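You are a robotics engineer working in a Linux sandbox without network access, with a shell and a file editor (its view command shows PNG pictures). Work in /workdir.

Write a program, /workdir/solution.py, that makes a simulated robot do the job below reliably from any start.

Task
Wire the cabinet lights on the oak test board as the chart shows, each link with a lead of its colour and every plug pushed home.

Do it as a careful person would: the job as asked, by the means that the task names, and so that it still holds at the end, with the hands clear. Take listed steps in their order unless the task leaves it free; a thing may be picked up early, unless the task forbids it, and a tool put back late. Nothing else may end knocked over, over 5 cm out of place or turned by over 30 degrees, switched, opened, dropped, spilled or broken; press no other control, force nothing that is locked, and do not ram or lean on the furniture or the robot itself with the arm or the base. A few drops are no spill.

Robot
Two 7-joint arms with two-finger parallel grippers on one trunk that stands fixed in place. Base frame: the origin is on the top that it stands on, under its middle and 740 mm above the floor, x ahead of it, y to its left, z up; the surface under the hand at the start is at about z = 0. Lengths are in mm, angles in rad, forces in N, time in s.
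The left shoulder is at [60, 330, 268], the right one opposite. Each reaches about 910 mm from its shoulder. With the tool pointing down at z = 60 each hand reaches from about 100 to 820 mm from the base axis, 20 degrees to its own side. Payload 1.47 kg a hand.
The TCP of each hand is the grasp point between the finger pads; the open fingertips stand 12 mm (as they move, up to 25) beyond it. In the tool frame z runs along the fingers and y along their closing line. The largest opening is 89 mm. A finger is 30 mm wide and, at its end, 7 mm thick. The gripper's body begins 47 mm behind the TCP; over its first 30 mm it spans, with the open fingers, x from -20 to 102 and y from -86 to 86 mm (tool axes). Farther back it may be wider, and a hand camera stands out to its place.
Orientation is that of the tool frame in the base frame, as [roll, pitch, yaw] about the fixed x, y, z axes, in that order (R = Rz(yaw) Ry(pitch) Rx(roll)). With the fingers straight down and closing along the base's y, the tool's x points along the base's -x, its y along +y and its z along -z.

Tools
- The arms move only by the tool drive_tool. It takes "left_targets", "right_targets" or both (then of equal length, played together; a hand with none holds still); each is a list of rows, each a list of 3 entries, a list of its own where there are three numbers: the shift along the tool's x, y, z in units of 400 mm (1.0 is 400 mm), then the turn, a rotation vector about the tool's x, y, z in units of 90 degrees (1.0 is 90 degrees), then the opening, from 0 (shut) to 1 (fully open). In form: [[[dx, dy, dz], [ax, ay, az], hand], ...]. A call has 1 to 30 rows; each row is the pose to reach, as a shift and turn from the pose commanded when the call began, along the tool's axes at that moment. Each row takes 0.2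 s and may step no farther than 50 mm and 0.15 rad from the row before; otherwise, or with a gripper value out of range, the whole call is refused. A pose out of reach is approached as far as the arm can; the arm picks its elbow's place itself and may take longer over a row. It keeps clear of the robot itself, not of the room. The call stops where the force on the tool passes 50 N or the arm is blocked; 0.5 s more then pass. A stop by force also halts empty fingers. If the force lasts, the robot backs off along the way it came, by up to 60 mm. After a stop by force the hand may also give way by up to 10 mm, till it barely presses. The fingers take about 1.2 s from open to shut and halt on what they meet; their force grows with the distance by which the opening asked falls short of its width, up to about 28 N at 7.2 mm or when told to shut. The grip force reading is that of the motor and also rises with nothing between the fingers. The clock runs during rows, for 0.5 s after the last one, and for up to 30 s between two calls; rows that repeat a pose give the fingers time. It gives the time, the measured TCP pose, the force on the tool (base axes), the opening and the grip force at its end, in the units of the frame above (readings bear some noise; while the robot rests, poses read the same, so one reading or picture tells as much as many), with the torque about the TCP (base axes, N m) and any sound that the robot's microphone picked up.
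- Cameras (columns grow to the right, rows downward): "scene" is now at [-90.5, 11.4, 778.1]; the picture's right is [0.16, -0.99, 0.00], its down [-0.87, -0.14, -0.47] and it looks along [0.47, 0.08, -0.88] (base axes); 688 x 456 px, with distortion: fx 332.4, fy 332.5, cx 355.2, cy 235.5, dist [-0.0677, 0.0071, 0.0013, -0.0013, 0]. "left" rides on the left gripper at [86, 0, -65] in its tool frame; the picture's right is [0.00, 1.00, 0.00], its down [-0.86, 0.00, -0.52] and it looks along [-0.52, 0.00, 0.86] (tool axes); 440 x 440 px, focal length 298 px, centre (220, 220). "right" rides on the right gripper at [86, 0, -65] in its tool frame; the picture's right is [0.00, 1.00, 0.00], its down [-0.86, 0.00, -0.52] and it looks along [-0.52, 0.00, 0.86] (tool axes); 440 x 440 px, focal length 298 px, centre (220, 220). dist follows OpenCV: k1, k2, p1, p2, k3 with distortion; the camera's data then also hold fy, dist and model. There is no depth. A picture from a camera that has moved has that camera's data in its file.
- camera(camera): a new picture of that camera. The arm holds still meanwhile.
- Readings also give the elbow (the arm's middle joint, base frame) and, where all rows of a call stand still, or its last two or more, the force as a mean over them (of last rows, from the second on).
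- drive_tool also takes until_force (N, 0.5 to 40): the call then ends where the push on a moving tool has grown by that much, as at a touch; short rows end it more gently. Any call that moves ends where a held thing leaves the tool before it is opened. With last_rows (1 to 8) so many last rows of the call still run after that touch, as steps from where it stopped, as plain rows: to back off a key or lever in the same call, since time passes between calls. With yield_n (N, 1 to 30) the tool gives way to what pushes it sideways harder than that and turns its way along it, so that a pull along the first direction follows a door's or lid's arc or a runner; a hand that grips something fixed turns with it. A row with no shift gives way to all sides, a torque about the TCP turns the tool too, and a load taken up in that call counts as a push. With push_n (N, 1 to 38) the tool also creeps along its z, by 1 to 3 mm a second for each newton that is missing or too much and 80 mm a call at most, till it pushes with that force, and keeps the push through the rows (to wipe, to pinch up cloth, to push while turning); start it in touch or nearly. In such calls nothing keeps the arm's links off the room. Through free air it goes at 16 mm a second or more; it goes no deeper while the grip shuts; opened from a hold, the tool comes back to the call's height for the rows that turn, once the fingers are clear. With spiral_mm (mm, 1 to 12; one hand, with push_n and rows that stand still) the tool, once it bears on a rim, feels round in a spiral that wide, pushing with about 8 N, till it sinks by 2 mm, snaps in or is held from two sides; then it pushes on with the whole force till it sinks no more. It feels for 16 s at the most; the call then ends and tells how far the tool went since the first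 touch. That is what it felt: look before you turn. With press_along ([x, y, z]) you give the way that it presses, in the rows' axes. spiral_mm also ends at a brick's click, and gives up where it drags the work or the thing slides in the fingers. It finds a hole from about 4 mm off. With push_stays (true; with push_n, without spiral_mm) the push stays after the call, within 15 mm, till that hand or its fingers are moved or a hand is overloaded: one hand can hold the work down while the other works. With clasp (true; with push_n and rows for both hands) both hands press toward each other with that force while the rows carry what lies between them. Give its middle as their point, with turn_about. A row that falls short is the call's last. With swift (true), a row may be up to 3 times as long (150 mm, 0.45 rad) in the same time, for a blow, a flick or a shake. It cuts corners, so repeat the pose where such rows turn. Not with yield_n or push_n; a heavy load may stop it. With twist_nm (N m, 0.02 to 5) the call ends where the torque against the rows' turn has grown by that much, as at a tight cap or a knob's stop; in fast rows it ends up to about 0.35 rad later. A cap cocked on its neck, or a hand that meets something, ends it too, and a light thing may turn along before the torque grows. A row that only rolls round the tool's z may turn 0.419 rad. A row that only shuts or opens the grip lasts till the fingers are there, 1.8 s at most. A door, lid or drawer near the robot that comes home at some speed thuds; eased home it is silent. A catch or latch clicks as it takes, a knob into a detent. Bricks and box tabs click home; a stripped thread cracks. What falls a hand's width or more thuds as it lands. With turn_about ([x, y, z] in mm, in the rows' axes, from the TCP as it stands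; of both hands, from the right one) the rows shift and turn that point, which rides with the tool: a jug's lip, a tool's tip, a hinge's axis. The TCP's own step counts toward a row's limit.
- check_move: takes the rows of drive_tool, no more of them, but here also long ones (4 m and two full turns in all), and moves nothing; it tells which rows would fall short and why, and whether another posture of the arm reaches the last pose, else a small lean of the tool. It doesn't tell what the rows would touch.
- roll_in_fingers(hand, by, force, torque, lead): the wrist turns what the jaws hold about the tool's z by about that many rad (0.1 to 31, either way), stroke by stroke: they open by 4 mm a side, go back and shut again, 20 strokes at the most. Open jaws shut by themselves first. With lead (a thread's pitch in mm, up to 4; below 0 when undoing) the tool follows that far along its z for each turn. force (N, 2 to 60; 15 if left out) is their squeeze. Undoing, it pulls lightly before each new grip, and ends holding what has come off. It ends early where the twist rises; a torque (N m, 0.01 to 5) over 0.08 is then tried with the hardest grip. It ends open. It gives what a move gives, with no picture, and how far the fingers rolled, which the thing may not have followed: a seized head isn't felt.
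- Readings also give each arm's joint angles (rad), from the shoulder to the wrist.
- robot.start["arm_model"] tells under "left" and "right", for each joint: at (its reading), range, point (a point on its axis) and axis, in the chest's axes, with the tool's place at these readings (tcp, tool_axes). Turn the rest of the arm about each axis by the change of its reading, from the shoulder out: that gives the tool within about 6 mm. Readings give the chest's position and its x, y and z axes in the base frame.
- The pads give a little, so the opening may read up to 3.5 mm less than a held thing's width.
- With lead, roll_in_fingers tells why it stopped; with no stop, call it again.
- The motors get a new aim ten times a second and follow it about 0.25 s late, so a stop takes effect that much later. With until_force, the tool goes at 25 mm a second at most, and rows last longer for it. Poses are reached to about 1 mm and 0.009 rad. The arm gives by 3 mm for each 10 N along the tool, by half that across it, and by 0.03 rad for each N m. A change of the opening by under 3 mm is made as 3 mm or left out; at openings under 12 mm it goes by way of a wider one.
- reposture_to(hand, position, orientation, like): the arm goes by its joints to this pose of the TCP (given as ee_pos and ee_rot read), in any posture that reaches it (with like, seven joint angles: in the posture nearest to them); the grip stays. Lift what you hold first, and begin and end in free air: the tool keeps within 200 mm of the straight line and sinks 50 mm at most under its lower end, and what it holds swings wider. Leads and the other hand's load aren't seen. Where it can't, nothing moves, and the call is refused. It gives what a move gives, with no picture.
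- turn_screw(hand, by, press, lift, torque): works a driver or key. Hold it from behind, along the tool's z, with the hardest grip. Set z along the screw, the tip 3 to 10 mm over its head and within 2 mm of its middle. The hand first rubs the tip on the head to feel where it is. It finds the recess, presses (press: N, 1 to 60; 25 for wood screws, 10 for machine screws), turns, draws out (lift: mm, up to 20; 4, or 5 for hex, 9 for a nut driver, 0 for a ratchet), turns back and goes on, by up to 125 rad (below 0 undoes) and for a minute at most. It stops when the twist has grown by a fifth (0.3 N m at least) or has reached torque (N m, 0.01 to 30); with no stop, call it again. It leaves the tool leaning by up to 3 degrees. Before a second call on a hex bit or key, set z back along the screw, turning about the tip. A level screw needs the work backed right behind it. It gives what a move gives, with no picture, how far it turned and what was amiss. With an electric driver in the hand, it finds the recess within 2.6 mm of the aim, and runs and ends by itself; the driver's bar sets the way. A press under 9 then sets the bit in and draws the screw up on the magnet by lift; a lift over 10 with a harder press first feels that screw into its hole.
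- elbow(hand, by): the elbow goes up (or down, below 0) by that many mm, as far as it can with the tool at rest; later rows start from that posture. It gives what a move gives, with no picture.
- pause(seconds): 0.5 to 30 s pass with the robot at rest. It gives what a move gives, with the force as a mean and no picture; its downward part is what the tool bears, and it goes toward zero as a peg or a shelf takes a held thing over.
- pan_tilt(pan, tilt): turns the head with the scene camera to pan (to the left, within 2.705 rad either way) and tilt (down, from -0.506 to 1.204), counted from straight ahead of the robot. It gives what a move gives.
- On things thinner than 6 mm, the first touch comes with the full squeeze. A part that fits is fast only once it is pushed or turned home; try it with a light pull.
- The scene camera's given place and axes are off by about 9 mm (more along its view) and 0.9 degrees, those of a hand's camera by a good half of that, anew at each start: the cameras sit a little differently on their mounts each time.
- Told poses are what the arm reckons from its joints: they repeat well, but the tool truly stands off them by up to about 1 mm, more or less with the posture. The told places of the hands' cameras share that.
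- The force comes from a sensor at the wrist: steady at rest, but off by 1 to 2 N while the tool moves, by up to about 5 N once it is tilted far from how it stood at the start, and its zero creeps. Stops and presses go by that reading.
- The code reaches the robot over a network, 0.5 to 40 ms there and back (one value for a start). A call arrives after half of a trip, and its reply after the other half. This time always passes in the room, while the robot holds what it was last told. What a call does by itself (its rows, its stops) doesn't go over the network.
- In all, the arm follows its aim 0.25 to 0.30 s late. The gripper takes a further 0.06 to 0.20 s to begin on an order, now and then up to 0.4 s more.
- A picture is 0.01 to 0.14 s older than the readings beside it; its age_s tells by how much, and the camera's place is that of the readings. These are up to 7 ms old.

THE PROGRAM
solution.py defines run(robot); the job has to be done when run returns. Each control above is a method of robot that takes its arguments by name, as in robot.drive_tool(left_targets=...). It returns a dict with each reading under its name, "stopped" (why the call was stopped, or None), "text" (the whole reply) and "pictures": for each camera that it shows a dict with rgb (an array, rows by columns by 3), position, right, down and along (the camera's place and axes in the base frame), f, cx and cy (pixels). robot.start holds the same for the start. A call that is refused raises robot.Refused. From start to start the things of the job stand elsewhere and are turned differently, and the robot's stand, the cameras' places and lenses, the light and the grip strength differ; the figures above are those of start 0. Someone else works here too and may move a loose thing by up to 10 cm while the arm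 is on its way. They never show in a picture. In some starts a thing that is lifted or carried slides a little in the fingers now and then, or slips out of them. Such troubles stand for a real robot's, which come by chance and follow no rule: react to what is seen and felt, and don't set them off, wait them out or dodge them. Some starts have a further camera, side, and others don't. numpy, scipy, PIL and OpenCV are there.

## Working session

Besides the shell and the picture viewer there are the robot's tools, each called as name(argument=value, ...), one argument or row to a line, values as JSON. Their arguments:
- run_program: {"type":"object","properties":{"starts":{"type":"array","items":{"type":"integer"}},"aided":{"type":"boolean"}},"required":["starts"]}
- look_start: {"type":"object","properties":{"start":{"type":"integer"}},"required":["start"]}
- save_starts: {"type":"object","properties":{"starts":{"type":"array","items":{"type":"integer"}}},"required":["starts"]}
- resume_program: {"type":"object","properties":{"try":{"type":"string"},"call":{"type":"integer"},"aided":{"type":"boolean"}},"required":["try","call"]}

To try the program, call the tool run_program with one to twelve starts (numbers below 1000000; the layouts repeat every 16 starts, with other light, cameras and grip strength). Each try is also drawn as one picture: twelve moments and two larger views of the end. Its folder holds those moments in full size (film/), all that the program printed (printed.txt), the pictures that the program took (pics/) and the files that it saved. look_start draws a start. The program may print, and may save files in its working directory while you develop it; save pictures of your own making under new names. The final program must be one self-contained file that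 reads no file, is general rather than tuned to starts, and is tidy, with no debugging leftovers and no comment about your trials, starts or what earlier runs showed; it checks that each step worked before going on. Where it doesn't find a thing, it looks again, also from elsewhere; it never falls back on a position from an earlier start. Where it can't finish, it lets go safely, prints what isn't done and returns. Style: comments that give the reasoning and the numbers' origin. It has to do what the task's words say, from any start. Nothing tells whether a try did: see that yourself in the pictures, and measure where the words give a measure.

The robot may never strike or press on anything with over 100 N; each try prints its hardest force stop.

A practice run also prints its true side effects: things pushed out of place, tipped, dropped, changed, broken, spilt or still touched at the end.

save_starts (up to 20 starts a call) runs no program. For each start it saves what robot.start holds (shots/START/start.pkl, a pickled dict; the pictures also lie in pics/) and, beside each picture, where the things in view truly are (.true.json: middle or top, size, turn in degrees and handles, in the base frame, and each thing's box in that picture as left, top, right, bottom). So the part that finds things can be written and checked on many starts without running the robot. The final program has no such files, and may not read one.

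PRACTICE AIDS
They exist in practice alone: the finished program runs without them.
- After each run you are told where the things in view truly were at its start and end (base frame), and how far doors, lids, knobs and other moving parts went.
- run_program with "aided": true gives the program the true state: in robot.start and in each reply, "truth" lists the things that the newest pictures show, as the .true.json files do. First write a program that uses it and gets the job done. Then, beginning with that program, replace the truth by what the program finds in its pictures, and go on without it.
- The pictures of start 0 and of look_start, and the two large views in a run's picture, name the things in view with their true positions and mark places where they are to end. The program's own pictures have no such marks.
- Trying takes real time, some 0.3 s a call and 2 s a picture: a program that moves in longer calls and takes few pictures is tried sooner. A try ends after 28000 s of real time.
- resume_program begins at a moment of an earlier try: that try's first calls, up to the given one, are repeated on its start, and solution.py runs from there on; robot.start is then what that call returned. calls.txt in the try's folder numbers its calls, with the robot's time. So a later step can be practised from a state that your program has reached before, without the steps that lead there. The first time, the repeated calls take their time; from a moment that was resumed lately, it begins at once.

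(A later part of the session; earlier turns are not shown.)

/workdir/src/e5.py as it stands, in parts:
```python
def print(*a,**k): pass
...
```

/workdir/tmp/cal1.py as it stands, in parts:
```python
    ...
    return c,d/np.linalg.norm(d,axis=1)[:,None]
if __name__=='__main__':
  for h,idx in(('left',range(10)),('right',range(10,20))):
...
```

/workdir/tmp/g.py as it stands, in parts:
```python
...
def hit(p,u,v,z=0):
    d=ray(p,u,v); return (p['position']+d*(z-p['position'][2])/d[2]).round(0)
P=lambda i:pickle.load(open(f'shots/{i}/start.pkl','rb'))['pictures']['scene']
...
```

run_program(
  starts=[1,2,3,4,5,6,7],
  aided=true,
)

```text
start 1: the program ran to its end; ended at 16 s after 27 calls; force stops 0; side effects: none; picture: runs/007_start1/film.png
truly, at the start (base frame, mm): yellow lead middle [284.0, 321.0, 3.0]; yellow plug middle [400.0, 279.0, 7.0], turned -124.0 degrees; yellow plug middle [367.0, 229.0, 7.0], turned -124.0 degrees; red lead middle [233.0, 53.0, 3.0]; red plug middle [338.0, 113.0, 7.0], turned -74.0 degrees; red plug middle [355.0, 55.0, 7.0], turned -74.0 degrees; red lead middle [298.0, -58.0, 3.0]; red plug middle [404.0, 2.0, 7.0], turned -75.0 degrees; red plug middle [420.0, -56.0, 7.0], turned -75.0 degrees; black lead middle [272.0, -145.0, 4.0]; black plug middle [391.0, -110.0, 7.0], turned -88.0 degrees; black plug middle [391.0, -168.0, 7.0], turned -89.0 degrees; black lead middle [268.0, -207.0, 4.0]; black plug middle [391.0, -215.0, 6.0], turned -104.0 degrees; black plug middle [375.0, -268.0, 7.0], turned -110.0 degrees; black lead middle [259.0, -388.0, 3.0]
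truly, at the end (base frame, mm): yellow lead middle [284.0, 321.0, 3.0]; yellow plug middle [400.0, 279.0, 7.0], turned -124.0 degrees; yellow plug middle [367.0, 229.0, 7.0], turned -124.0 degrees; red lead middle [233.0, 53.0, 3.0]; red plug middle [338.0, 113.0, 7.0], turned -74.0 degrees; red plug middle [355.0, 55.0, 7.0], turned -74.0 degrees; red lead middle [298.0, -58.0, 3.0]; red plug middle [404.0, 2.0, 7.0], turned -75.0 degrees; red plug middle [420.0, -56.0, 7.0], turned -75.0 degrees; black lead middle [272.0, -145.0, 4.0]; black plug middle [391.0, -110.0, 7.0], turned -88.0 degrees; black plug middle [391.0, -168.0, 7.0], turned -89.0 degrees; black lead middle [268.0, -207.0, 4.0]; black plug middle [391.0, -215.0, 6.0], turned -104.0 degrees; black plug middle [375.0, -268.0, 7.0], turned -110.0 degrees; black lead middle [259.0, -388.0, 3.0]

start 2: the program ran to its end; ended at 17 s after 27 calls; force stops 0; side effects: none; picture: runs/007_start2/film.png
truly, at the start (base frame, mm): yellow lead middle [339.0, 175.0, 3.0]; yellow plug middle [440.0, 247.0, 7.0], turned -68.0 degrees; yellow plug middle [462.0, 191.0, 7.0], turned -68.0 degrees; red lead middle [273.0, 91.0, 4.0]; red plug middle [396.0, 115.0, 7.0], turned -91.0 degrees; red plug middle [386.0, 59.0, 7.0], turned -91.0 degrees; red lead middle [286.0, 18.0, 4.0]; red plug middle [406.0, 2.0, 7.0], turned -109.0 degrees; red plug middle [384.0, -54.0, 6.0], turned -113.0 degrees; black lead middle [331.0, -158.0, 3.0]; black plug middle [446.0, -112.0, 7.0], turned -82.0 degrees; black plug middle [453.0, -171.0, 7.0], turned -81.0 degrees; black lead middle [250.0, -231.0, 3.0]; black plug middle [370.0, -242.0, 7.0], turned -107.0 degrees; black plug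 middle [359.0, -292.0, 7.0], turned -107.0 degrees; black lead middle [276.0, -334.0, 3.0]
truly, at the end (base frame, mm): yellow lead middle [339.0, 175.0, 3.0]; yellow plug middle [440.0, 247.0, 7.0], turned -68.0 degrees; yellow plug middle [462.0, 191.0, 7.0], turned -68.0 degrees; red lead middle [273.0, 91.0, 4.0]; red plug middle [396.0, 115.0, 7.0], turned -91.0 degrees; red plug middle [386.0, 59.0, 7.0], turned -91.0 degrees; red lead middle [286.0, 18.0, 4.0]; red plug middle [406.0, 2.0, 7.0], turned -109.0 degrees; red plug middle [384.0, -54.0, 6.0], turned -113.0 degrees; black lead middle [331.0, -158.0, 3.0]; black plug middle [446.0, -112.0, 7.0], turned -82.0 degrees; black plug middle [453.0, -171.0, 7.0], turned -81.0 degrees; black lead middle [250.0, -231.0, 3.0]; black plug middle [370.0, -242.0, 7.0], turned -107.0 degrees; black plug middle [359.0, -292.0, 7.0], turned -107.0 degrees; black lead middle [276.0, -334.0, 3.0]

start 3: the program ran to its end; ended at 16 s after 27 calls; force stops 0; side effects: none; picture: runs/007_start3/film.png
truly, at the start (base frame, mm): yellow lead middle [311.0, 221.0, 3.0]; yellow plug middle [435.0, 214.0, 7.0], turned -107.0 degrees; yellow plug middle [417.0, 157.0, 7.0], turned -107.0 degrees; red lead middle [307.0, 107.0, 3.0]; red plug middle [428.0, 102.0, 7.0], turned -107.0 degrees; red plug middle [411.0, 45.0, 7.0], turned -107.0 degrees; red lead middle [272.0, -89.0, 3.0]; red plug middle [390.0, -58.0, 7.0], turned -89.0 degrees; red plug middle [390.0, -118.0, 7.0], turned -89.0 degrees; black lead middle [297.0, -196.0, 4.0]; black plug middle [408.0, -156.0, 7.0], turned -83.0 degrees; black plug middle [422.0, -197.0, 7.0], turned -81.0 degrees; black lead middle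 [339.0, -231.0, 3.0]; black plug middle [452.0, -283.0, 7.0], turned -128.0 degrees; black plug middle [412.0, -329.0, 7.0], turned -127.0 degrees; black lead middle [298.0, -493.0, 3.0]
truly, at the end (base frame, mm): yellow lead middle [311.0, 221.0, 3.0]; yellow plug middle [435.0, 214.0, 7.0], turned -107.0 degrees; yellow plug middle [417.0, 157.0, 7.0], turned -107.0 degrees; red lead middle [307.0, 107.0, 3.0]; red plug middle [428.0, 102.0, 7.0], turned -107.0 degrees; red plug middle [411.0, 45.0, 7.0], turned -107.0 degrees; red lead middle [272.0, -89.0, 3.0]; red plug middle [390.0, -58.0, 7.0], turned -89.0 degrees; black lead middle [339.0, -231.0, 3.0]; black plug middle [452.0, -283.0, 7.0], turned -128.0 degrees; black plug middle [412.0, -329.0, 7.0], turned -127.0 degrees; black plug middle [393.0, -414.0, 7.0], turned -65.0 degrees; black plug middle [419.0, -469.0, 7.0], turned -65.0 degrees; wiring chart middle [706.0, -93.0, 133.0], turned -92.0 degrees

start 4: the program ran to its end; ended at 17 s after 27 calls; force stops 0; side effects: none; picture: runs/007_start4/film.png
truly, at the start (base frame, mm): yellow lead middle [233.0, 336.0, 3.0]; yellow plug middle [342.0, 394.0, 7.0], turned -76.0 degrees; yellow plug middle [356.0, 336.0, 7.0], turned -76.0 degrees; red lead middle [220.0, 189.0, 3.0]; red plug middle [326.0, 253.0, 7.0], turned -74.0 degrees; red plug middle [338.0, 193.0, 7.0], turned -77.0 degrees; red lead middle [264.0, 156.0, 4.0]; red plug middle [384.0, 131.0, 6.0], turned -119.0 degrees; red plug middle [356.0, 77.0, 6.0], turned -113.0 degrees; black lead middle [208.0, -26.0, 3.0]; black plug middle [323.0, 20.0, 7.0], turned -82.0 degrees; black plug middle [331.0, -39.0, 7.0], turned -82.0 degrees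; black lead middle [292.0, -104.0, 3.0]; black plug middle [412.0, -76.0, 7.0], turned -91.0 degrees; black plug middle [411.0, -136.0, 7.0], turned -91.0 degrees; black lead middle [256.0, -310.0, 3.0]
truly, at the end (base frame, mm): yellow lead middle [233.0, 336.0, 3.0]; yellow plug middle [342.0, 394.0, 7.0], turned -76.0 degrees; yellow plug middle [356.0, 336.0, 7.0], turned -76.0 degrees; red lead middle [220.0, 189.0, 3.0]; red plug middle [326.0, 253.0, 7.0], turned -74.0 degrees; red plug middle [338.0, 193.0, 7.0], turned -77.0 degrees; red lead middle [264.0, 156.0, 4.0]; red plug middle [384.0, 131.0, 6.0], turned -119.0 degrees; red plug middle [356.0, 77.0, 6.0], turned -113.0 degrees; black lead middle [208.0, -26.0, 3.0]; black plug middle [323.0, 20.0, 7.0], turned -82.0 degrees; black plug middle [331.0, -39.0, 7.0], turned -82.0 degrees; black lead middle [292.0, -104.0, 3.0]; black plug middle [412.0, -76.0, 7.0], turned -91.0 degrees; black plug middle [411.0, -136.0, 7.0], turned -91.0 degrees; black lead middle [256.0, -310.0, 3.0]

start 5: the program ran to its end; ended at 18 s after 27 calls; force stops 0; side effects: none; picture: runs/007_start5/film.png
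truly, at the start (base frame, mm): yellow lead middle [343.0, 307.0, 3.0]; yellow plug middle [440.0, 384.0, 7.0], turned -64.0 degrees; yellow plug middle [464.0, 329.0, 7.0], turned -66.0 degrees; red lead middle [261.0, 263.0, 4.0]; red plug middle [373.0, 215.0, 7.0], turned -121.0 degrees; red plug middle [341.0, 175.0, 7.0], turned -125.0 degrees; red lead middle [336.0, 74.0, 3.0]; red plug middle [441.0, 135.0, 7.0], turned -74.0 degrees; red plug middle [458.0, 78.0, 7.0], turned -74.0 degrees; black lead middle [266.0, -68.0, 3.0]; black plug middle [374.0, -8.0, 7.0], turned -75.0 degrees; black plug middle [389.0, -66.0, 7.0], turned -75.0 degrees; black lead middle [289.0, -160.0, 4.0]; black plug middle [411.0, -130.0, 7.0], turned -89.0 degrees; black plug middle [407.0, -190.0, 6.0], turned -90.0 degrees; black lead middle [250.0, -233.0, 4.0]
truly, at the end (base frame, mm): yellow lead middle [343.0, 307.0, 3.0]; yellow plug middle [440.0, 384.0, 7.0], turned -64.0 degrees; yellow plug middle [464.0, 329.0, 7.0], turned -66.0 degrees; red lead middle [261.0, 263.0, 4.0]; red plug middle [341.0, 175.0, 7.0], turned -125.0 degrees; red lead middle [336.0, 74.0, 3.0]; red plug middle [441.0, 135.0, 7.0], turned -74.0 degrees; red plug middle [458.0, 78.0, 7.0], turned -74.0 degrees; black lead middle [266.0, -68.0, 3.0]; black plug middle [374.0, -8.0, 7.0], turned -75.0 degrees; black plug middle [389.0, -66.0, 7.0], turned -75.0 degrees; black lead middle [289.0, -160.0, 4.0]; black plug middle [411.0, -130.0, 7.0], turned -89.0 degrees; black plug middle [407.0, -190.0, 6.0], turned -90.0 degrees; black lead middle [250.0, -233.0, 4.0]; black plug middle [366.0, -254.0, 6.0], turned -115.0 degrees

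start 6: the program ran to its end; ended at 17 s after 27 calls; force stops 0; side effects: none; picture: runs/007_start6/film.png
truly, at the start (base frame, mm): yellow lead middle [206.0, 241.0, 3.0]; yellow plug middle [317.0, 296.0, 7.0], turned -78.0 degrees; yellow plug middle [330.0, 237.0, 7.0], turned -78.0 degrees; red lead middle [314.0, 168.0, 3.0]; red plug middle [428.0, 210.0, 7.0], turned -84.0 degrees; red plug middle [434.0, 151.0, 7.0], turned -84.0 degrees; red lead middle [326.0, 6.0, 3.0]; red plug middle [443.0, 41.0, 7.0], turned -87.0 degrees; red plug middle [445.0, -19.0, 7.0], turned -87.0 degrees; black lead middle [333.0, -74.0, 3.0]; black plug middle [456.0, -56.0, 7.0], turned -96.0 degrees; black plug middle [449.0, -116.0, 7.0], turned -96.0 degrees; black lead middle [281.0, -170.0, 3.0]; black plug middle [405.0, -170.0, 7.0], turned -105.0 degrees; black plug middle [390.0, -228.0, 7.0], turned -105.0 degrees; black lead middle [280.0, -286.0, 3.0]
truly, at the end (base frame, mm): yellow lead middle [206.0, 241.0, 3.0]; yellow plug middle [317.0, 296.0, 7.0], turned -78.0 degrees; yellow plug middle [330.0, 237.0, 7.0], turned -78.0 degrees; red lead middle [314.0, 168.0, 3.0]; red plug middle [428.0, 210.0, 7.0], turned -84.0 degrees; red plug middle [434.0, 151.0, 7.0], turned -84.0 degrees; red lead middle [326.0, 6.0, 3.0]; red plug middle [443.0, 41.0, 7.0], turned -87.0 degrees; red plug middle [445.0, -19.0, 7.0], turned -87.0 degrees; black lead middle [333.0, -74.0, 3.0]; black plug middle [456.0, -56.0, 7.0], turned -96.0 degrees; black plug middle [449.0, -116.0, 7.0], turned -96.0 degrees; black lead middle [281.0, -170.0, 3.0]; black plug middle [405.0, -170.0, 7.0], turned -105.0 degrees; black plug middle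 [390.0, -228.0, 7.0], turned -105.0 degrees; black lead middle [280.0, -286.0, 3.0]

start 7: the program ran to its end; ended at 20 s after 27 calls; force stops 0; side effects: none; picture: runs/007_start7/film.png
truly, at the start (base frame, mm): yellow lead middle [288.0, 390.0, 3.0]; yellow plug middle [393.0, 454.0, 7.0], turned -73.0 degrees; yellow plug middle [411.0, 396.0, 7.0], turned -73.0 degrees; red lead middle [311.0, 262.0, 3.0]; red plug middle [433.0, 265.0, 7.0], turned -103.0 degrees; red plug middle [419.0, 206.0, 7.0], turned -103.0 degrees; red lead middle [271.0, 141.0, 3.0]; red plug middle [391.0, 158.0, 7.0], turned -96.0 degrees; red plug middle [385.0, 99.0, 7.0], turned -96.0 degrees; black lead middle [275.0, -20.0, 4.0]; black plug middle [378.0, 49.0, 7.0], turned -70.0 degrees; black plug middle [396.0, -5.0, 7.0], turned -70.0 degrees; black lead middle [315.0, -64.0, 4.0]; black plug middle [438.0, -59.0, 6.0], turned -100.0 degrees; black plug middle [425.0, -117.0, 6.0], turned -102.0 degrees; black lead middle [280.0, -235.0, 3.0]
truly, at the end (base frame, mm): yellow lead middle [288.0, 390.0, 3.0]; yellow plug middle [393.0, 454.0, 7.0], turned -73.0 degrees; yellow plug middle [411.0, 396.0, 7.0], turned -73.0 degrees; red lead middle [311.0, 262.0, 3.0]; red plug middle [433.0, 265.0, 7.0], turned -103.0 degrees; red plug middle [419.0, 206.0, 7.0], turned -103.0 degrees; red lead middle [271.0, 141.0, 3.0]; red plug middle [391.0, 158.0, 7.0], turned -96.0 degrees; red plug middle [385.0, 99.0, 7.0], turned -96.0 degrees; black lead middle [275.0, -20.0, 4.0]; black plug middle [378.0, 49.0, 7.0], turned -70.0 degrees; black plug middle [396.0, -5.0, 7.0], turned -70.0 degrees; black lead middle [315.0, -64.0, 4.0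]; black plug middle [438.0, -59.0, 6.0], turned -100.0 degrees; black plug middle [425.0, -117.0, 6.0], turned -102.0 degrees; black lead middle [280.0, -235.0, 3.0]
```

run_program(
  starts=[8,9,10,11,12,14,15],
  aided=true,
)

```text
start 8: the program ran to its end; ended at 20 s after 27 calls; force stops 0; side effects: none; picture: runs/008_start8/film.png
truly, at the start (base frame, mm): yellow lead middle [275.0, 384.0, 3.0]; yellow plug middle [393.0, 348.0, 7.0], turned -121.0 degrees; yellow plug middle [362.0, 297.0, 7.0], turned -121.0 degrees; red lead middle [194.0, 178.0, 3.0]; red plug middle [300.0, 237.0, 7.0], turned -75.0 degrees; red plug middle [315.0, 179.0, 7.0], turned -75.0 degrees; red lead middle [230.0, 51.0, 3.0]; red plug middle [331.0, 101.0, 7.0], turned -78.0 degrees; red plug middle [357.0, 56.0, 7.0], turned -79.0 degrees; black lead middle [282.0, -29.0, 3.0]; black plug middle [405.0, -24.0, 7.0], turned -102.0 degrees; black plug middle [394.0, -82.0, 7.0], turned -102.0 degrees; black lead middle [199.0, -21.0, 4.0]; black plug middle [315.0, -44.0, 6.0], turned -114.0 degrees; black plug middle [302.0, -97.0, 6.0], turned -118.0 degrees; black lead middle [288.0, -274.0, 3.0]
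truly, at the end (base frame, mm): yellow lead middle [275.0, 384.0, 3.0]; yellow plug middle [393.0, 348.0, 7.0], turned -121.0 degrees; yellow plug middle [362.0, 297.0, 7.0], turned -121.0 degrees; red lead middle [194.0, 178.0, 3.0]; red plug middle [300.0, 237.0, 7.0], turned -75.0 degrees; red plug middle [315.0, 179.0, 7.0], turned -75.0 degrees; red lead middle [230.0, 51.0, 3.0]; red plug middle [331.0, 101.0, 7.0], turned -78.0 degrees; red plug middle [357.0, 56.0, 7.0], turned -79.0 degrees; black lead middle [282.0, -29.0, 3.0]; black plug middle [405.0, -24.0, 7.0], turned -102.0 degrees; black plug middle [394.0, -82.0, 7.0], turned -102.0 degrees; black lead middle [199.0, -21.0, 4.0]; black plug middle [315.0, -44.0, 6.0], turned -114.0 degrees; black plug middle [302.0, -97.0, 6.0], turned -118.0 degrees; black lead middle [288.0, -274.0, 3.0]

start 9: the program ran to its end; ended at 16 s after 27 calls; force stops 0; side effects: none; picture: runs/008_start9/film.png
truly, at the start (base frame, mm): yellow lead middle [266.0, 252.0, 3.0]; yellow plug middle [388.0, 241.0, 7.0], turned -109.0 degrees; yellow plug middle [369.0, 184.0, 7.0], turned -109.0 degrees; red lead middle [332.0, 98.0, 3.0]; red plug middle [447.0, 137.0, 7.0], turned -86.0 degrees; red plug middle [452.0, 77.0, 7.0], turned -86.0 degrees; red lead middle [309.0, 5.0, 3.0]; red plug middle [430.0, 7.0, 7.0], turned -103.0 degrees; red plug middle [416.0, -52.0, 7.0], turned -103.0 degrees; black lead middle [266.0, -154.0, 3.0]; black plug middle [383.0, -115.0, 7.0], turned -86.0 degrees; black plug middle [387.0, -175.0, 7.0], turned -86.0 degrees; black lead middle [235.0, -234.0, 4.0]; black plug middle [361.0, -223.0, 7.0], turned -97.0 degrees; black plug middle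 [346.0, -284.0, 7.0], turned -100.0 degrees; black lead middle [310.0, -270.0, 3.0]
truly, at the end (base frame, mm): yellow lead middle [266.0, 252.0, 3.0]; yellow plug middle [388.0, 241.0, 7.0], turned -109.0 degrees; yellow plug middle [369.0, 184.0, 7.0], turned -109.0 degrees; red lead middle [332.0, 98.0, 3.0]; red plug middle [447.0, 137.0, 7.0], turned -86.0 degrees; red plug middle [452.0, 77.0, 7.0], turned -86.0 degrees; red lead middle [309.0, 5.0, 3.0]; red plug middle [430.0, 7.0, 7.0], turned -103.0 degrees; red plug middle [416.0, -52.0, 7.0], turned -103.0 degrees; black lead middle [266.0, -154.0, 3.0]; black plug middle [383.0, -115.0, 7.0], turned -86.0 degrees; black plug middle [387.0, -175.0, 7.0], turned -86.0 degrees; black lead middle [235.0, -234.0, 4.0]; black plug middle [361.0, -223.0, 7.0], turned -97.0 degrees; black plug middle [346.0, -284.0, 7.0], turned -100.0 degrees; black lead middle [310.0, -270.0, 3.0]

start 10: the program ran to its end; ended at 18 s after 27 calls; force stops 0; side effects: none; picture: runs/008_start10/film.png
truly, at the start (base frame, mm): yellow lead middle [332.0, 289.0, 3.0]; yellow plug middle [445.0, 240.0, 7.0], turned -128.0 degrees; yellow plug middle [409.0, 192.0, 7.0], turned -128.0 degrees; red lead middle [315.0, 81.0, 3.0]; red plug middle [427.0, 128.0, 7.0], turned -82.0 degrees; red plug middle [436.0, 69.0, 7.0], turned -82.0 degrees; red lead middle [345.0, -81.0, 3.0]; red plug middle [439.0, -4.0, 7.0], turned -65.0 degrees; red plug middle [465.0, -58.0, 7.0], turned -65.0 degrees; black lead middle [309.0, -181.0, 3.0]; black plug middle [417.0, -121.0, 7.0], turned -75.0 degrees; black plug middle [432.0, -179.0, 7.0], turned -75.0 degrees; black lead middle [334.0,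 -311.0, 4.0]; black plug middle [428.0, -232.0, 6.0], turned -64.0 degrees; black plug middle [455.0, -285.0, 6.0], turned -61.0 degrees; black lead middle [311.0, -332.0, 6.0]
truly, at the end (base frame, mm): yellow lead middle [332.0, 289.0, 3.0]; yellow plug middle [445.0, 240.0, 7.0], turned -128.0 degrees; yellow plug middle [409.0, 192.0, 7.0], turned -128.0 degrees; red lead middle [315.0, 81.0, 3.0]; red plug middle [427.0, 128.0, 7.0], turned -82.0 degrees; red plug middle [436.0, 69.0, 7.0], turned -82.0 degrees; red lead middle [345.0, -81.0, 3.0]; red plug middle [439.0, -4.0, 7.0], turned -65.0 degrees; red plug middle [465.0, -58.0, 7.0], turned -65.0 degrees; black lead middle [309.0, -181.0, 3.0]; black plug middle [417.0, -121.0, 7.0], turned -75.0 degrees; black plug middle [432.0, -179.0, 7.0], turned -75.0 degrees; black lead middle [334.0, -311.0, 4.0]; black plug middle [428.0, -232.0, 6.0], turned -64.0 degrees; black plug middle [455.0, -285.0, 6.0], turned -61.0 degrees; black lead middle [311.0, -332.0, 6.0]

start 11: the program ran to its end; ended at 15 s after 27 calls; force stops 0; side effects: none; picture: runs/008_start11/film.png
truly, at the start (base frame, mm): yellow lead middle [274.0, 333.0, 3.0]; yellow plug middle [396.0, 315.0, 7.0], turned -113.0 degrees; yellow plug middle [373.0, 259.0, 7.0], turned -113.0 degrees; red lead middle [293.0, 209.0, 3.0]; red plug middle [413.0, 188.0, 7.0], turned -114.0 degrees; red plug middle [388.0, 133.0, 7.0], turned -114.0 degrees; red lead middle [275.0, -18.0, 3.0]; red plug middle [388.0, 27.0, 7.0], turned -83.0 degrees; red plug middle [395.0, -33.0, 7.0], turned -83.0 degrees; black lead middle [279.0, -106.0, 4.0]; black plug middle [402.0, -119.0, 7.0], turned -116.0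 degrees; black plug middle [376.0, -173.0, 7.0], turned -116.0 degrees; black lead middle [173.0, -167.0, 3.0]; black plug middle [290.0, -128.0, 7.0], turned -86.0 degrees; black plug middle [294.0, -188.0, 7.0], turned -86.0 degrees; black lead middle [283.0, -391.0, 3.0]
truly, at the end (base frame, mm): yellow lead middle [274.0, 333.0, 3.0]; yellow plug middle [396.0, 315.0, 7.0], turned -113.0 degrees; yellow plug middle [373.0, 259.0, 7.0], turned -113.0 degrees; red lead middle [293.0, 209.0, 3.0]; red plug middle [413.0, 188.0, 7.0], turned -114.0 degrees; red plug middle [388.0, 133.0, 7.0], turned -114.0 degrees; red lead middle [275.0, -18.0, 3.0]; red plug middle [388.0, 27.0, 7.0], turned -83.0 degrees; red plug middle [395.0, -33.0, 7.0], turned -83.0 degrees; black lead middle [279.0, -106.0, 4.0]; black plug middle [402.0, -119.0, 7.0], turned -116.0 degrees; black plug middle [376.0, -173.0, 7.0], turned -116.0 degrees; black lead middle [173.0, -167.0, 3.0]; black plug middle [290.0, -128.0, 7.0], turned -86.0 degrees; black plug middle [294.0, -188.0, 7.0], turned -86.0 degrees; black lead middle [283.0, -391.0, 3.0]

start 12: the program ran to its end; ended at 19 s after 27 calls; force stops 0; side effects: none; picture: runs/008_start12/film.png
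truly, at the start (base frame, mm): yellow lead middle [211.0, 229.0, 3.0]; yellow plug middle [331.0, 256.0, 7.0], turned -91.0 degrees; yellow plug middle [329.0, 196.0, 7.0], turned -91.0 degrees; red lead middle [283.0, 101.0, 4.0]; red plug middle [390.0, 157.0, 6.0], turned -77.0 degrees; red plug middle [405.0, 99.0, 6.0], turned -76.0 degrees; red lead middle [228.0, 63.0, 3.0]; red plug middle [345.0, 34.0, 7.0], turned -118.0 degrees; red plug middle [319.0, -19.0, 7.0], turned -118.0 degrees; black lead middle [267.0, -105.0, 3.0]; black plug middle [393.0, -106.0, 7.0], turned -100.0 degrees; black plug middle [377.0, -138.0, 7.0], turned -92.0 degrees; black lead middle [282.0, -186.0, 4.0]; black plug middle [400.0, -223.0, 6.0], turned -121.0 degrees; black plug middle [368.0, -274.0, 6.0], turned -122.0 degrees; black lead middle [308.0, -452.0, 3.0]
truly, at the end (base frame, mm): yellow lead middle [211.0, 229.0, 3.0]; yellow plug middle [331.0, 256.0, 7.0], turned -91.0 degrees; yellow plug middle [329.0, 196.0, 7.0], turned -91.0 degrees; red lead middle [283.0, 101.0, 4.0]; red plug middle [390.0, 157.0, 6.0], turned -77.0 degrees; red plug middle [405.0, 99.0, 6.0], turned -76.0 degrees; red lead middle [228.0, 63.0, 3.0]; red plug middle [345.0, 34.0, 7.0], turned -118.0 degrees; red plug middle [319.0, -19.0, 7.0], turned -118.0 degrees; black lead middle [267.0, -105.0, 3.0]; black plug middle [393.0, -106.0, 7.0], turned -100.0 degrees; black plug middle [377.0, -138.0, 7.0], turned -92.0 degrees; black lead middle [282.0, -186.0, 4.0]; black plug middle [400.0, -223.0, 6.0], turned -121.0 degrees; black plug middle [368.0, -274.0, 6.0], turned -122.0 degrees; black lead middle [308.0, -452.0, 3.0]

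start 14: the program ran to its end; ended at 17 s after 27 calls; force stops 0; side effects: none; picture: runs/008_start14/film.png
truly, at the start (base frame, mm): yellow lead middle [212.0, 180.0, 3.0]; yellow plug middle [325.0, 230.0, 7.0], turned -80.0 degrees; yellow plug middle [335.0, 170.0, 7.0], turned -80.0 degrees; red lead middle [216.0, 101.0, 3.0]; red plug middle [336.0, 114.0, 7.0], turned -96.0 degrees; red plug middle [329.0, 56.0, 7.0], turned -104.0 degrees; red lead middle [297.0, 12.0, 3.0]; red plug middle [418.0, 0.0, 7.0], turned -110.0 degrees; red plug middle [397.0, -56.0, 7.0], turned -110.0 degrees; black lead middle [308.0, -193.0, 3.0]; black plug middle [413.0, -127.0, 7.0], turned -72.0 degrees; black plug middle [431.0, -184.0, 7.0], turned -72.0 degrees; black lead middle [228.0, -254.0, 4.0]; black plug middle [334.0, -191.0, 6.0], turned -72.0 degrees; black plug middle [351.0, -249.0, 7.0], turned -74.0 degrees; black lead middle [296.0, -356.0, 3.0]
truly, at the end (base frame, mm): yellow lead middle [212.0, 180.0, 3.0]; yellow plug middle [325.0, 230.0, 7.0], turned -80.0 degrees; yellow plug middle [335.0, 170.0, 7.0], turned -80.0 degrees; red lead middle [216.0, 101.0, 3.0]; red plug middle [336.0, 114.0, 7.0], turned -96.0 degrees; red plug middle [329.0, 56.0, 7.0], turned -104.0 degrees; red lead middle [297.0, 12.0, 3.0]; red plug middle [418.0, 0.0, 7.0], turned -110.0 degrees; red plug middle [397.0, -56.0, 7.0], turned -110.0 degrees; black lead middle [308.0, -193.0, 3.0]; black plug middle [413.0, -127.0, 7.0], turned -72.0 degrees; black plug middle [431.0, -184.0, 7.0], turned -72.0 degrees; black lead middle [228.0, -254.0, 4.0]; black plug middle [334.0, -191.0, 6.0], turned -72.0 degrees; black plug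 middle [351.0, -249.0, 7.0], turned -74.0 degrees; black lead middle [296.0, -356.0, 3.0]

start 15: the program ran to its end; ended at 17 s after 27 calls; force stops 0; side effects: none; picture: runs/008_start15/film.png
truly, at the start (base frame, mm): yellow lead middle [278.0, 374.0, 3.0]; yellow plug middle [400.0, 356.0, 7.0], turned -112.0 degrees; yellow plug middle [377.0, 300.0, 7.0], turned -112.0 degrees; red lead middle [216.0, 172.0, 4.0]; red plug middle [327.0, 221.0, 7.0], turned -79.0 degrees; red plug middle [338.0, 164.0, 7.0], turned -83.0 degrees; red lead middle [322.0, 146.0, 3.0]; red plug middle [442.0, 160.0, 7.0], turned -98.0 degrees; red plug middle [434.0, 101.0, 7.0], turned -98.0 degrees; black lead middle [305.0, -90.0, 4.0]; black plug middle [399.0, -1.0, 6.0], turned -55.0 degrees; black plug middle [417.0, -60.0, 6.0], turned -59.0 degrees; black lead middle [278.0, -96.0, 5.0]; black plug middle [404.0, -106.0, 7.0], turned -107.0 degrees; black plug middle [377.0, -165.0, 6.0], turned -117.0 degrees; black lead middle [328.0, -370.0, 3.0]
truly, at the end (base frame, mm): yellow lead middle [278.0, 374.0, 3.0]; yellow plug middle [400.0, 356.0, 7.0], turned -112.0 degrees; yellow plug middle [377.0, 300.0, 7.0], turned -112.0 degrees; red lead middle [216.0, 172.0, 4.0]; red plug middle [327.0, 221.0, 7.0], turned -79.0 degrees; red plug middle [338.0, 164.0, 7.0], turned -83.0 degrees; red lead middle [322.0, 146.0, 3.0]; red plug middle [442.0, 160.0, 7.0], turned -98.0 degrees; red plug middle [434.0, 101.0, 7.0], turned -98.0 degrees; black lead middle [305.0, -90.0, 4.0]; black plug middle [399.0, -1.0, 6.0], turned -55.0 degrees; black plug middle [417.0, -60.0, 6.0], turned -59.0 degrees; black lead middle [278.0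, -96.0, 5.0]; black plug middle [404.0, -106.0, 7.0], turned -107.0 degrees; black plug middle [377.0, -165.0, 6.0], turned -117.0 degrees; black lead middle [328.0, -370.0, 3.0]
```

```bash
cd /workdir; cat > tmp/data.py <<'EOF'
import pickle, glob
def load(i):
    f=[g for g in glob.glob(f'/workdir/runs/00[678]_start{i}/log.pkl')][0]
    return pickle.load(open(f,'rb'))
EOF
cat > tmp/v.py <<'EOF'
import sys; sys.path.insert(0,'tmp')
from data import *; import cv2, numpy as np
L=load(13)
def g(im): return (255*(im/255.)**0.5).astype(np.uint8)
a=cv2.resize(g(L[3][2]['rgb'][235:440,20:420,::-1]),None,fx=3,fy=3,interpolation=cv2.INTER_CUBIC)
print(L[3][3]['left_opening'],L[5][3]['left_opening'])
cv2.imwrite('tmp/a.png',a)
EOF
python3 tmp/v.py
```

```text
52.9 26.7
```

View /workdir/tmp/a.png

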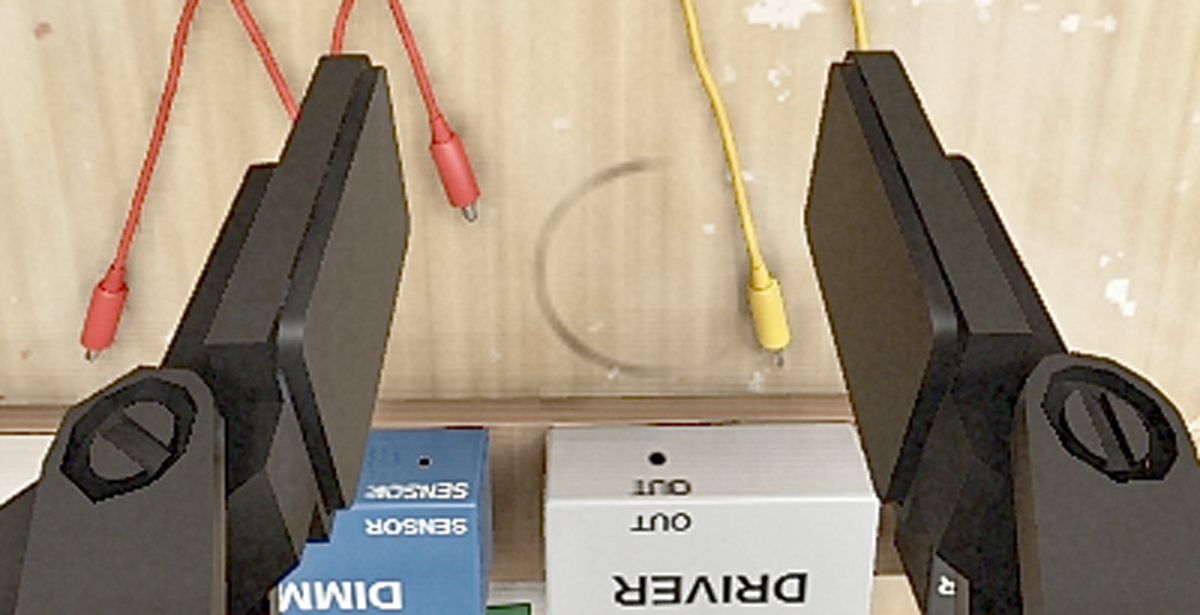

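```bash
cd /workdir; cat > tmp/fing.py <<'EOF'
import sys; sys.path.insert(0,'tmp')
from data import *; import cv2, numpy as np
from scipy.spatial.transform import Rotation as Rot
from scipy.optimize import least_squares
from scipy.ndimage import map_coordinates, gaussian_filter1d
s_,c_=np.sin(0.5435),np.cos(0.5435)
RN=np.array([[0,-c_,-s_],[1,0,0],[0,-s_,c_]]); CN=np.array([86,0,-65.])
def tip(w): return -30.04+np.sqrt(55**2-(w/2-9)**2)
def edges(w,m):
    X1,T,a,b,X2=m; A=[];B=[];N=[]
    for s in(1,-1):
        for p,q,n,k in (((X1,3,0),(X1,6,0),(0,0,1),4),((X1,T,-3),(X1,T,-15),(0,1,0),8),((10,a,-b),(-10,a,-b),(0,-1,0),10),((-X2,a,-6),(-X2,a,-34),(0,-1,0),12)):
            p=np.array(p,float);q=np.array(q,float); pts=p+np.linspace(0,1,k)[:,None]*(q-p)
            f=lambda v:(v+[0,w/2,tip(w)])*[1,s,1]
            A.append(f(pts));B.append(f(pts+(q-p)*0.01));N.append(f(pts+np.array(n)*0.1))
    return np.vstack(A),np.vstack(B),np.vstack(N)
def proj(X,x,f=297.6):
    q=(X-(CN+x[:3]))@(RN@Rot.from_rotvec(x[3:]).as_matrix()); return q[:,:2]/q[:,2:]*f+219.5
def normals(w,m,x):
    A,B,N=[proj(v,x) for v in edges(w,m)]
    t=B-A; t/=np.linalg.norm(t,axis=1)[:,None]; n=np.c_[t[:,1],-t[:,0]]; n*=np.sign(((N-A)*n).sum(1))[:,None]
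    return A,n
def find(g,A,n,r):
    t=np.arange(-r-4,r+4.1,0.25); P=A[:,None]+n[:,None]*t[:,None]
    v=map_coordinates(g,[P[...,1],P[...,0]],order=1,mode='nearest')
    d=gaussian_filter1d(v,4,axis=1,order=1)
    inside=np.roll(v,12,1)
    sc=(d*(inside<60))[:,16:-16]; j=sc.argmax(1)
    return A+n*t[16:-16][j][:,None], sc.max(1)>1.5
def coarse(G,m):
    best=None
    D=[cv2.GaussianBlur(np.minimum(g,80),(0,0),1.5) for g,w in G]
    E=[(edges(w,m)[0],normals(w,m,np.zeros(6))[1]) for g,w in G]
    for dz in np.arange(-16,17,4):
      for du in np.arange(-14,14.1,1):
        for dv in np.arange(-14,14.1,1):
            x=np.r_[RN@[du,dv,dz],0,0,0]; s=0
            for d,(X,n) in zip(D,E):
                A=proj(X,x); o=np.clip(A+3*n,0,439).astype(int); i=np.clip(A-3*n,0,439).astype(int)
                s+=(d[o[:,1],o[:,0]]-d[i[:,1],i[:,0]]).sum()
            if best is None or s>best[0]: best=(s,x)
    return best[1]
if __name__=='__main__':
  m=np.array([15,7.5,0,1,14.]); S=[]
  for i in range(16):
    L=load(i)
    for k,h in enumerate(('left','right')):
        G=[(L[j+k][2]['rgb'].astype(np.float32).max(2),L[j+k][3][h+'_opening']) for j in(1,3,5)]
        told=[]
        for j in (1,3,5,7):
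            st,p=L[j+k][3],L[j+k][2]; R=Rot.from_euler('xyz',st[h+'_ee_rot']).as_matrix(); told.append(R.T@(p['position']-st[h+'_ee_pos']))
        S.append(dict(i=i,h=h,G=G,x=coarse(G,m),told=np.array(told)))
  for r in (6,4,3,2):
    for s in S:
        s['obs']=[]
        for g,w in s['G']:
            A,n=normals(w,m,s['x']); P,ok=find(g,A,n,r); s['obs'].append((w,P,ok))
    def res1(s,x,m):
        out=[]
        for w,P,ok in s['obs']:
            A,n=normals(w,m,x); out.append(((P-A)*n).sum(1)*ok)
        return np.r_[np.concatenate(out),x[:3]/10,x[3:]/0.02]
    nr=len(res1(S[0],S[0]['x'],m))
    for it in range(4):
        J=np.zeros((nr*len(S),6*len(S)+5)); R=np.zeros(nr*len(S))
        for k,s in enumerate(S):
            r0=res1(s,s['x'],m); wt=1/np.sqrt(1+(r0/0.5)**2); sl=slice(k*nr,(k+1)*nr); R[sl]=r0*wt
            for a in range(6): J[sl,6*k+a]=(res1(s,s['x']+np.eye(6)[a]*1e-4,m)-r0)/1e-4*wt
            for a in range(5): J[sl,6*len(S)+a]=(res1(s,s['x'],m+np.eye(5)[a]*1e-4)-r0)/1e-4*wt
        d=np.linalg.lstsq(J,-R,rcond=None)[0]; m=m+d[-5:]
        for k,s in enumerate(S): s['x']=s['x']+d[6*k:6*k+6]
    print(m.round(2),np.median(abs(R)))
  for s in S[:12]: print(s['i'],s['h'],s['x'][:3].round(1),np.degrees(s['x'][3:]).round(2),np.median(abs(res1(s,s['x'],m))).round(2),s['told'].mean(0).round(1),s['told'].std(0).round(1))
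  X=np.array([s['x'] for s in S]); X[:,3:]=np.degrees(X[:,3:]); print(X.mean(0).round(2),X.std(0).round(2),abs(X).max(0).round(1))
EOF
time python3 tmp/fing.py
```

```text
[16.76  6.98  0.2  -1.25 13.87] 0.13945330658949096
[16.81  6.98  0.21 -1.26 13.82] 0.16694102838065486
[16.81  6.98  0.21 -1.26 13.83] 0.18677694134308742
[16.82  6.98  0.21 -1.25 13.82] 0.17756675731676716
0 left [-0.5 -3.4 10.1] [ 0.21 -0.67 -0.07] 0.13 [ 87.1   0.8 -64.8] [0.  0.1 0.2]
0 right [-2.4  1.5  5.4] [ 0.8  -0.12 -0.03] 0.23 [ 86.4   1.4 -63.7] [0.1 0.1 0. ]
1 left [ 0.1 -0.7  5.2] [-0.39  0.31  0.22] 0.01 [ 87.1  -0.2 -64.8] [0.  0.1 0.1]
1 right [ 2.6 -0.6 -1.1] [-0.13 -0.2  -0.16] 0.03 [ 87.5  -0.3 -63.6] [0.2 0.  0.2]
2 left [-1.3 -0.5  5.2] [ 1.06 -0.69  0.36] 0.25 [ 85.6   0.4 -65.4] [0.  0.2 0.1]
2 right [2.8 1.9 6.2] [0.33 0.24 0.26] 0.04 [ 84.8  -0.  -64.4] [0.  0.1 0.1]
3 left [-6.1 -1.5  5.9] [0.19 0.23 0.12] 0.01 [ 85.8  -0.3 -65.5] [0.2 0.2 0. ]
3 right [-1.7 -2.7  5.3] [-0.01 -0.65  0.23] 0.25 [ 84.7  -0.9 -64.2] [0.1 0.1 0.1]
4 left [3.4 1.9 3.7] [-0.46  0.5   0.5 ] 0.22 [ 85.9   0.3 -65.1] [0.1 0.2 0.1]
4 right [ 2.5 -2.1 -6.2] [ 0.33 -0.05 -0.27] 0.02 [ 85.2   0.  -64.7] [0.1 0.  0. ]
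5 left [ 4.3  0.4 -4.9] [ 0.32 -0.54  0.16] 0.01 [ 87.3   0.4 -64.9] [0.1 0.1 0.1]
5 right [-4.5 -0.4  3.8] [ 0.73 -0.61 -0.26] 0.23 [ 86.9   0.9 -63.4] [0.1 0.2 0.1]
[ 0.27 -0.11  3.3   0.18 -0.1   0.02] [4.2  2.95 4.73 0.43 0.42 0.32] [ 8.3  9.9 14.1  1.1  0.9  0.9]
real	0m27.579s
user	0m29.546s
sys	0m0.140s
```

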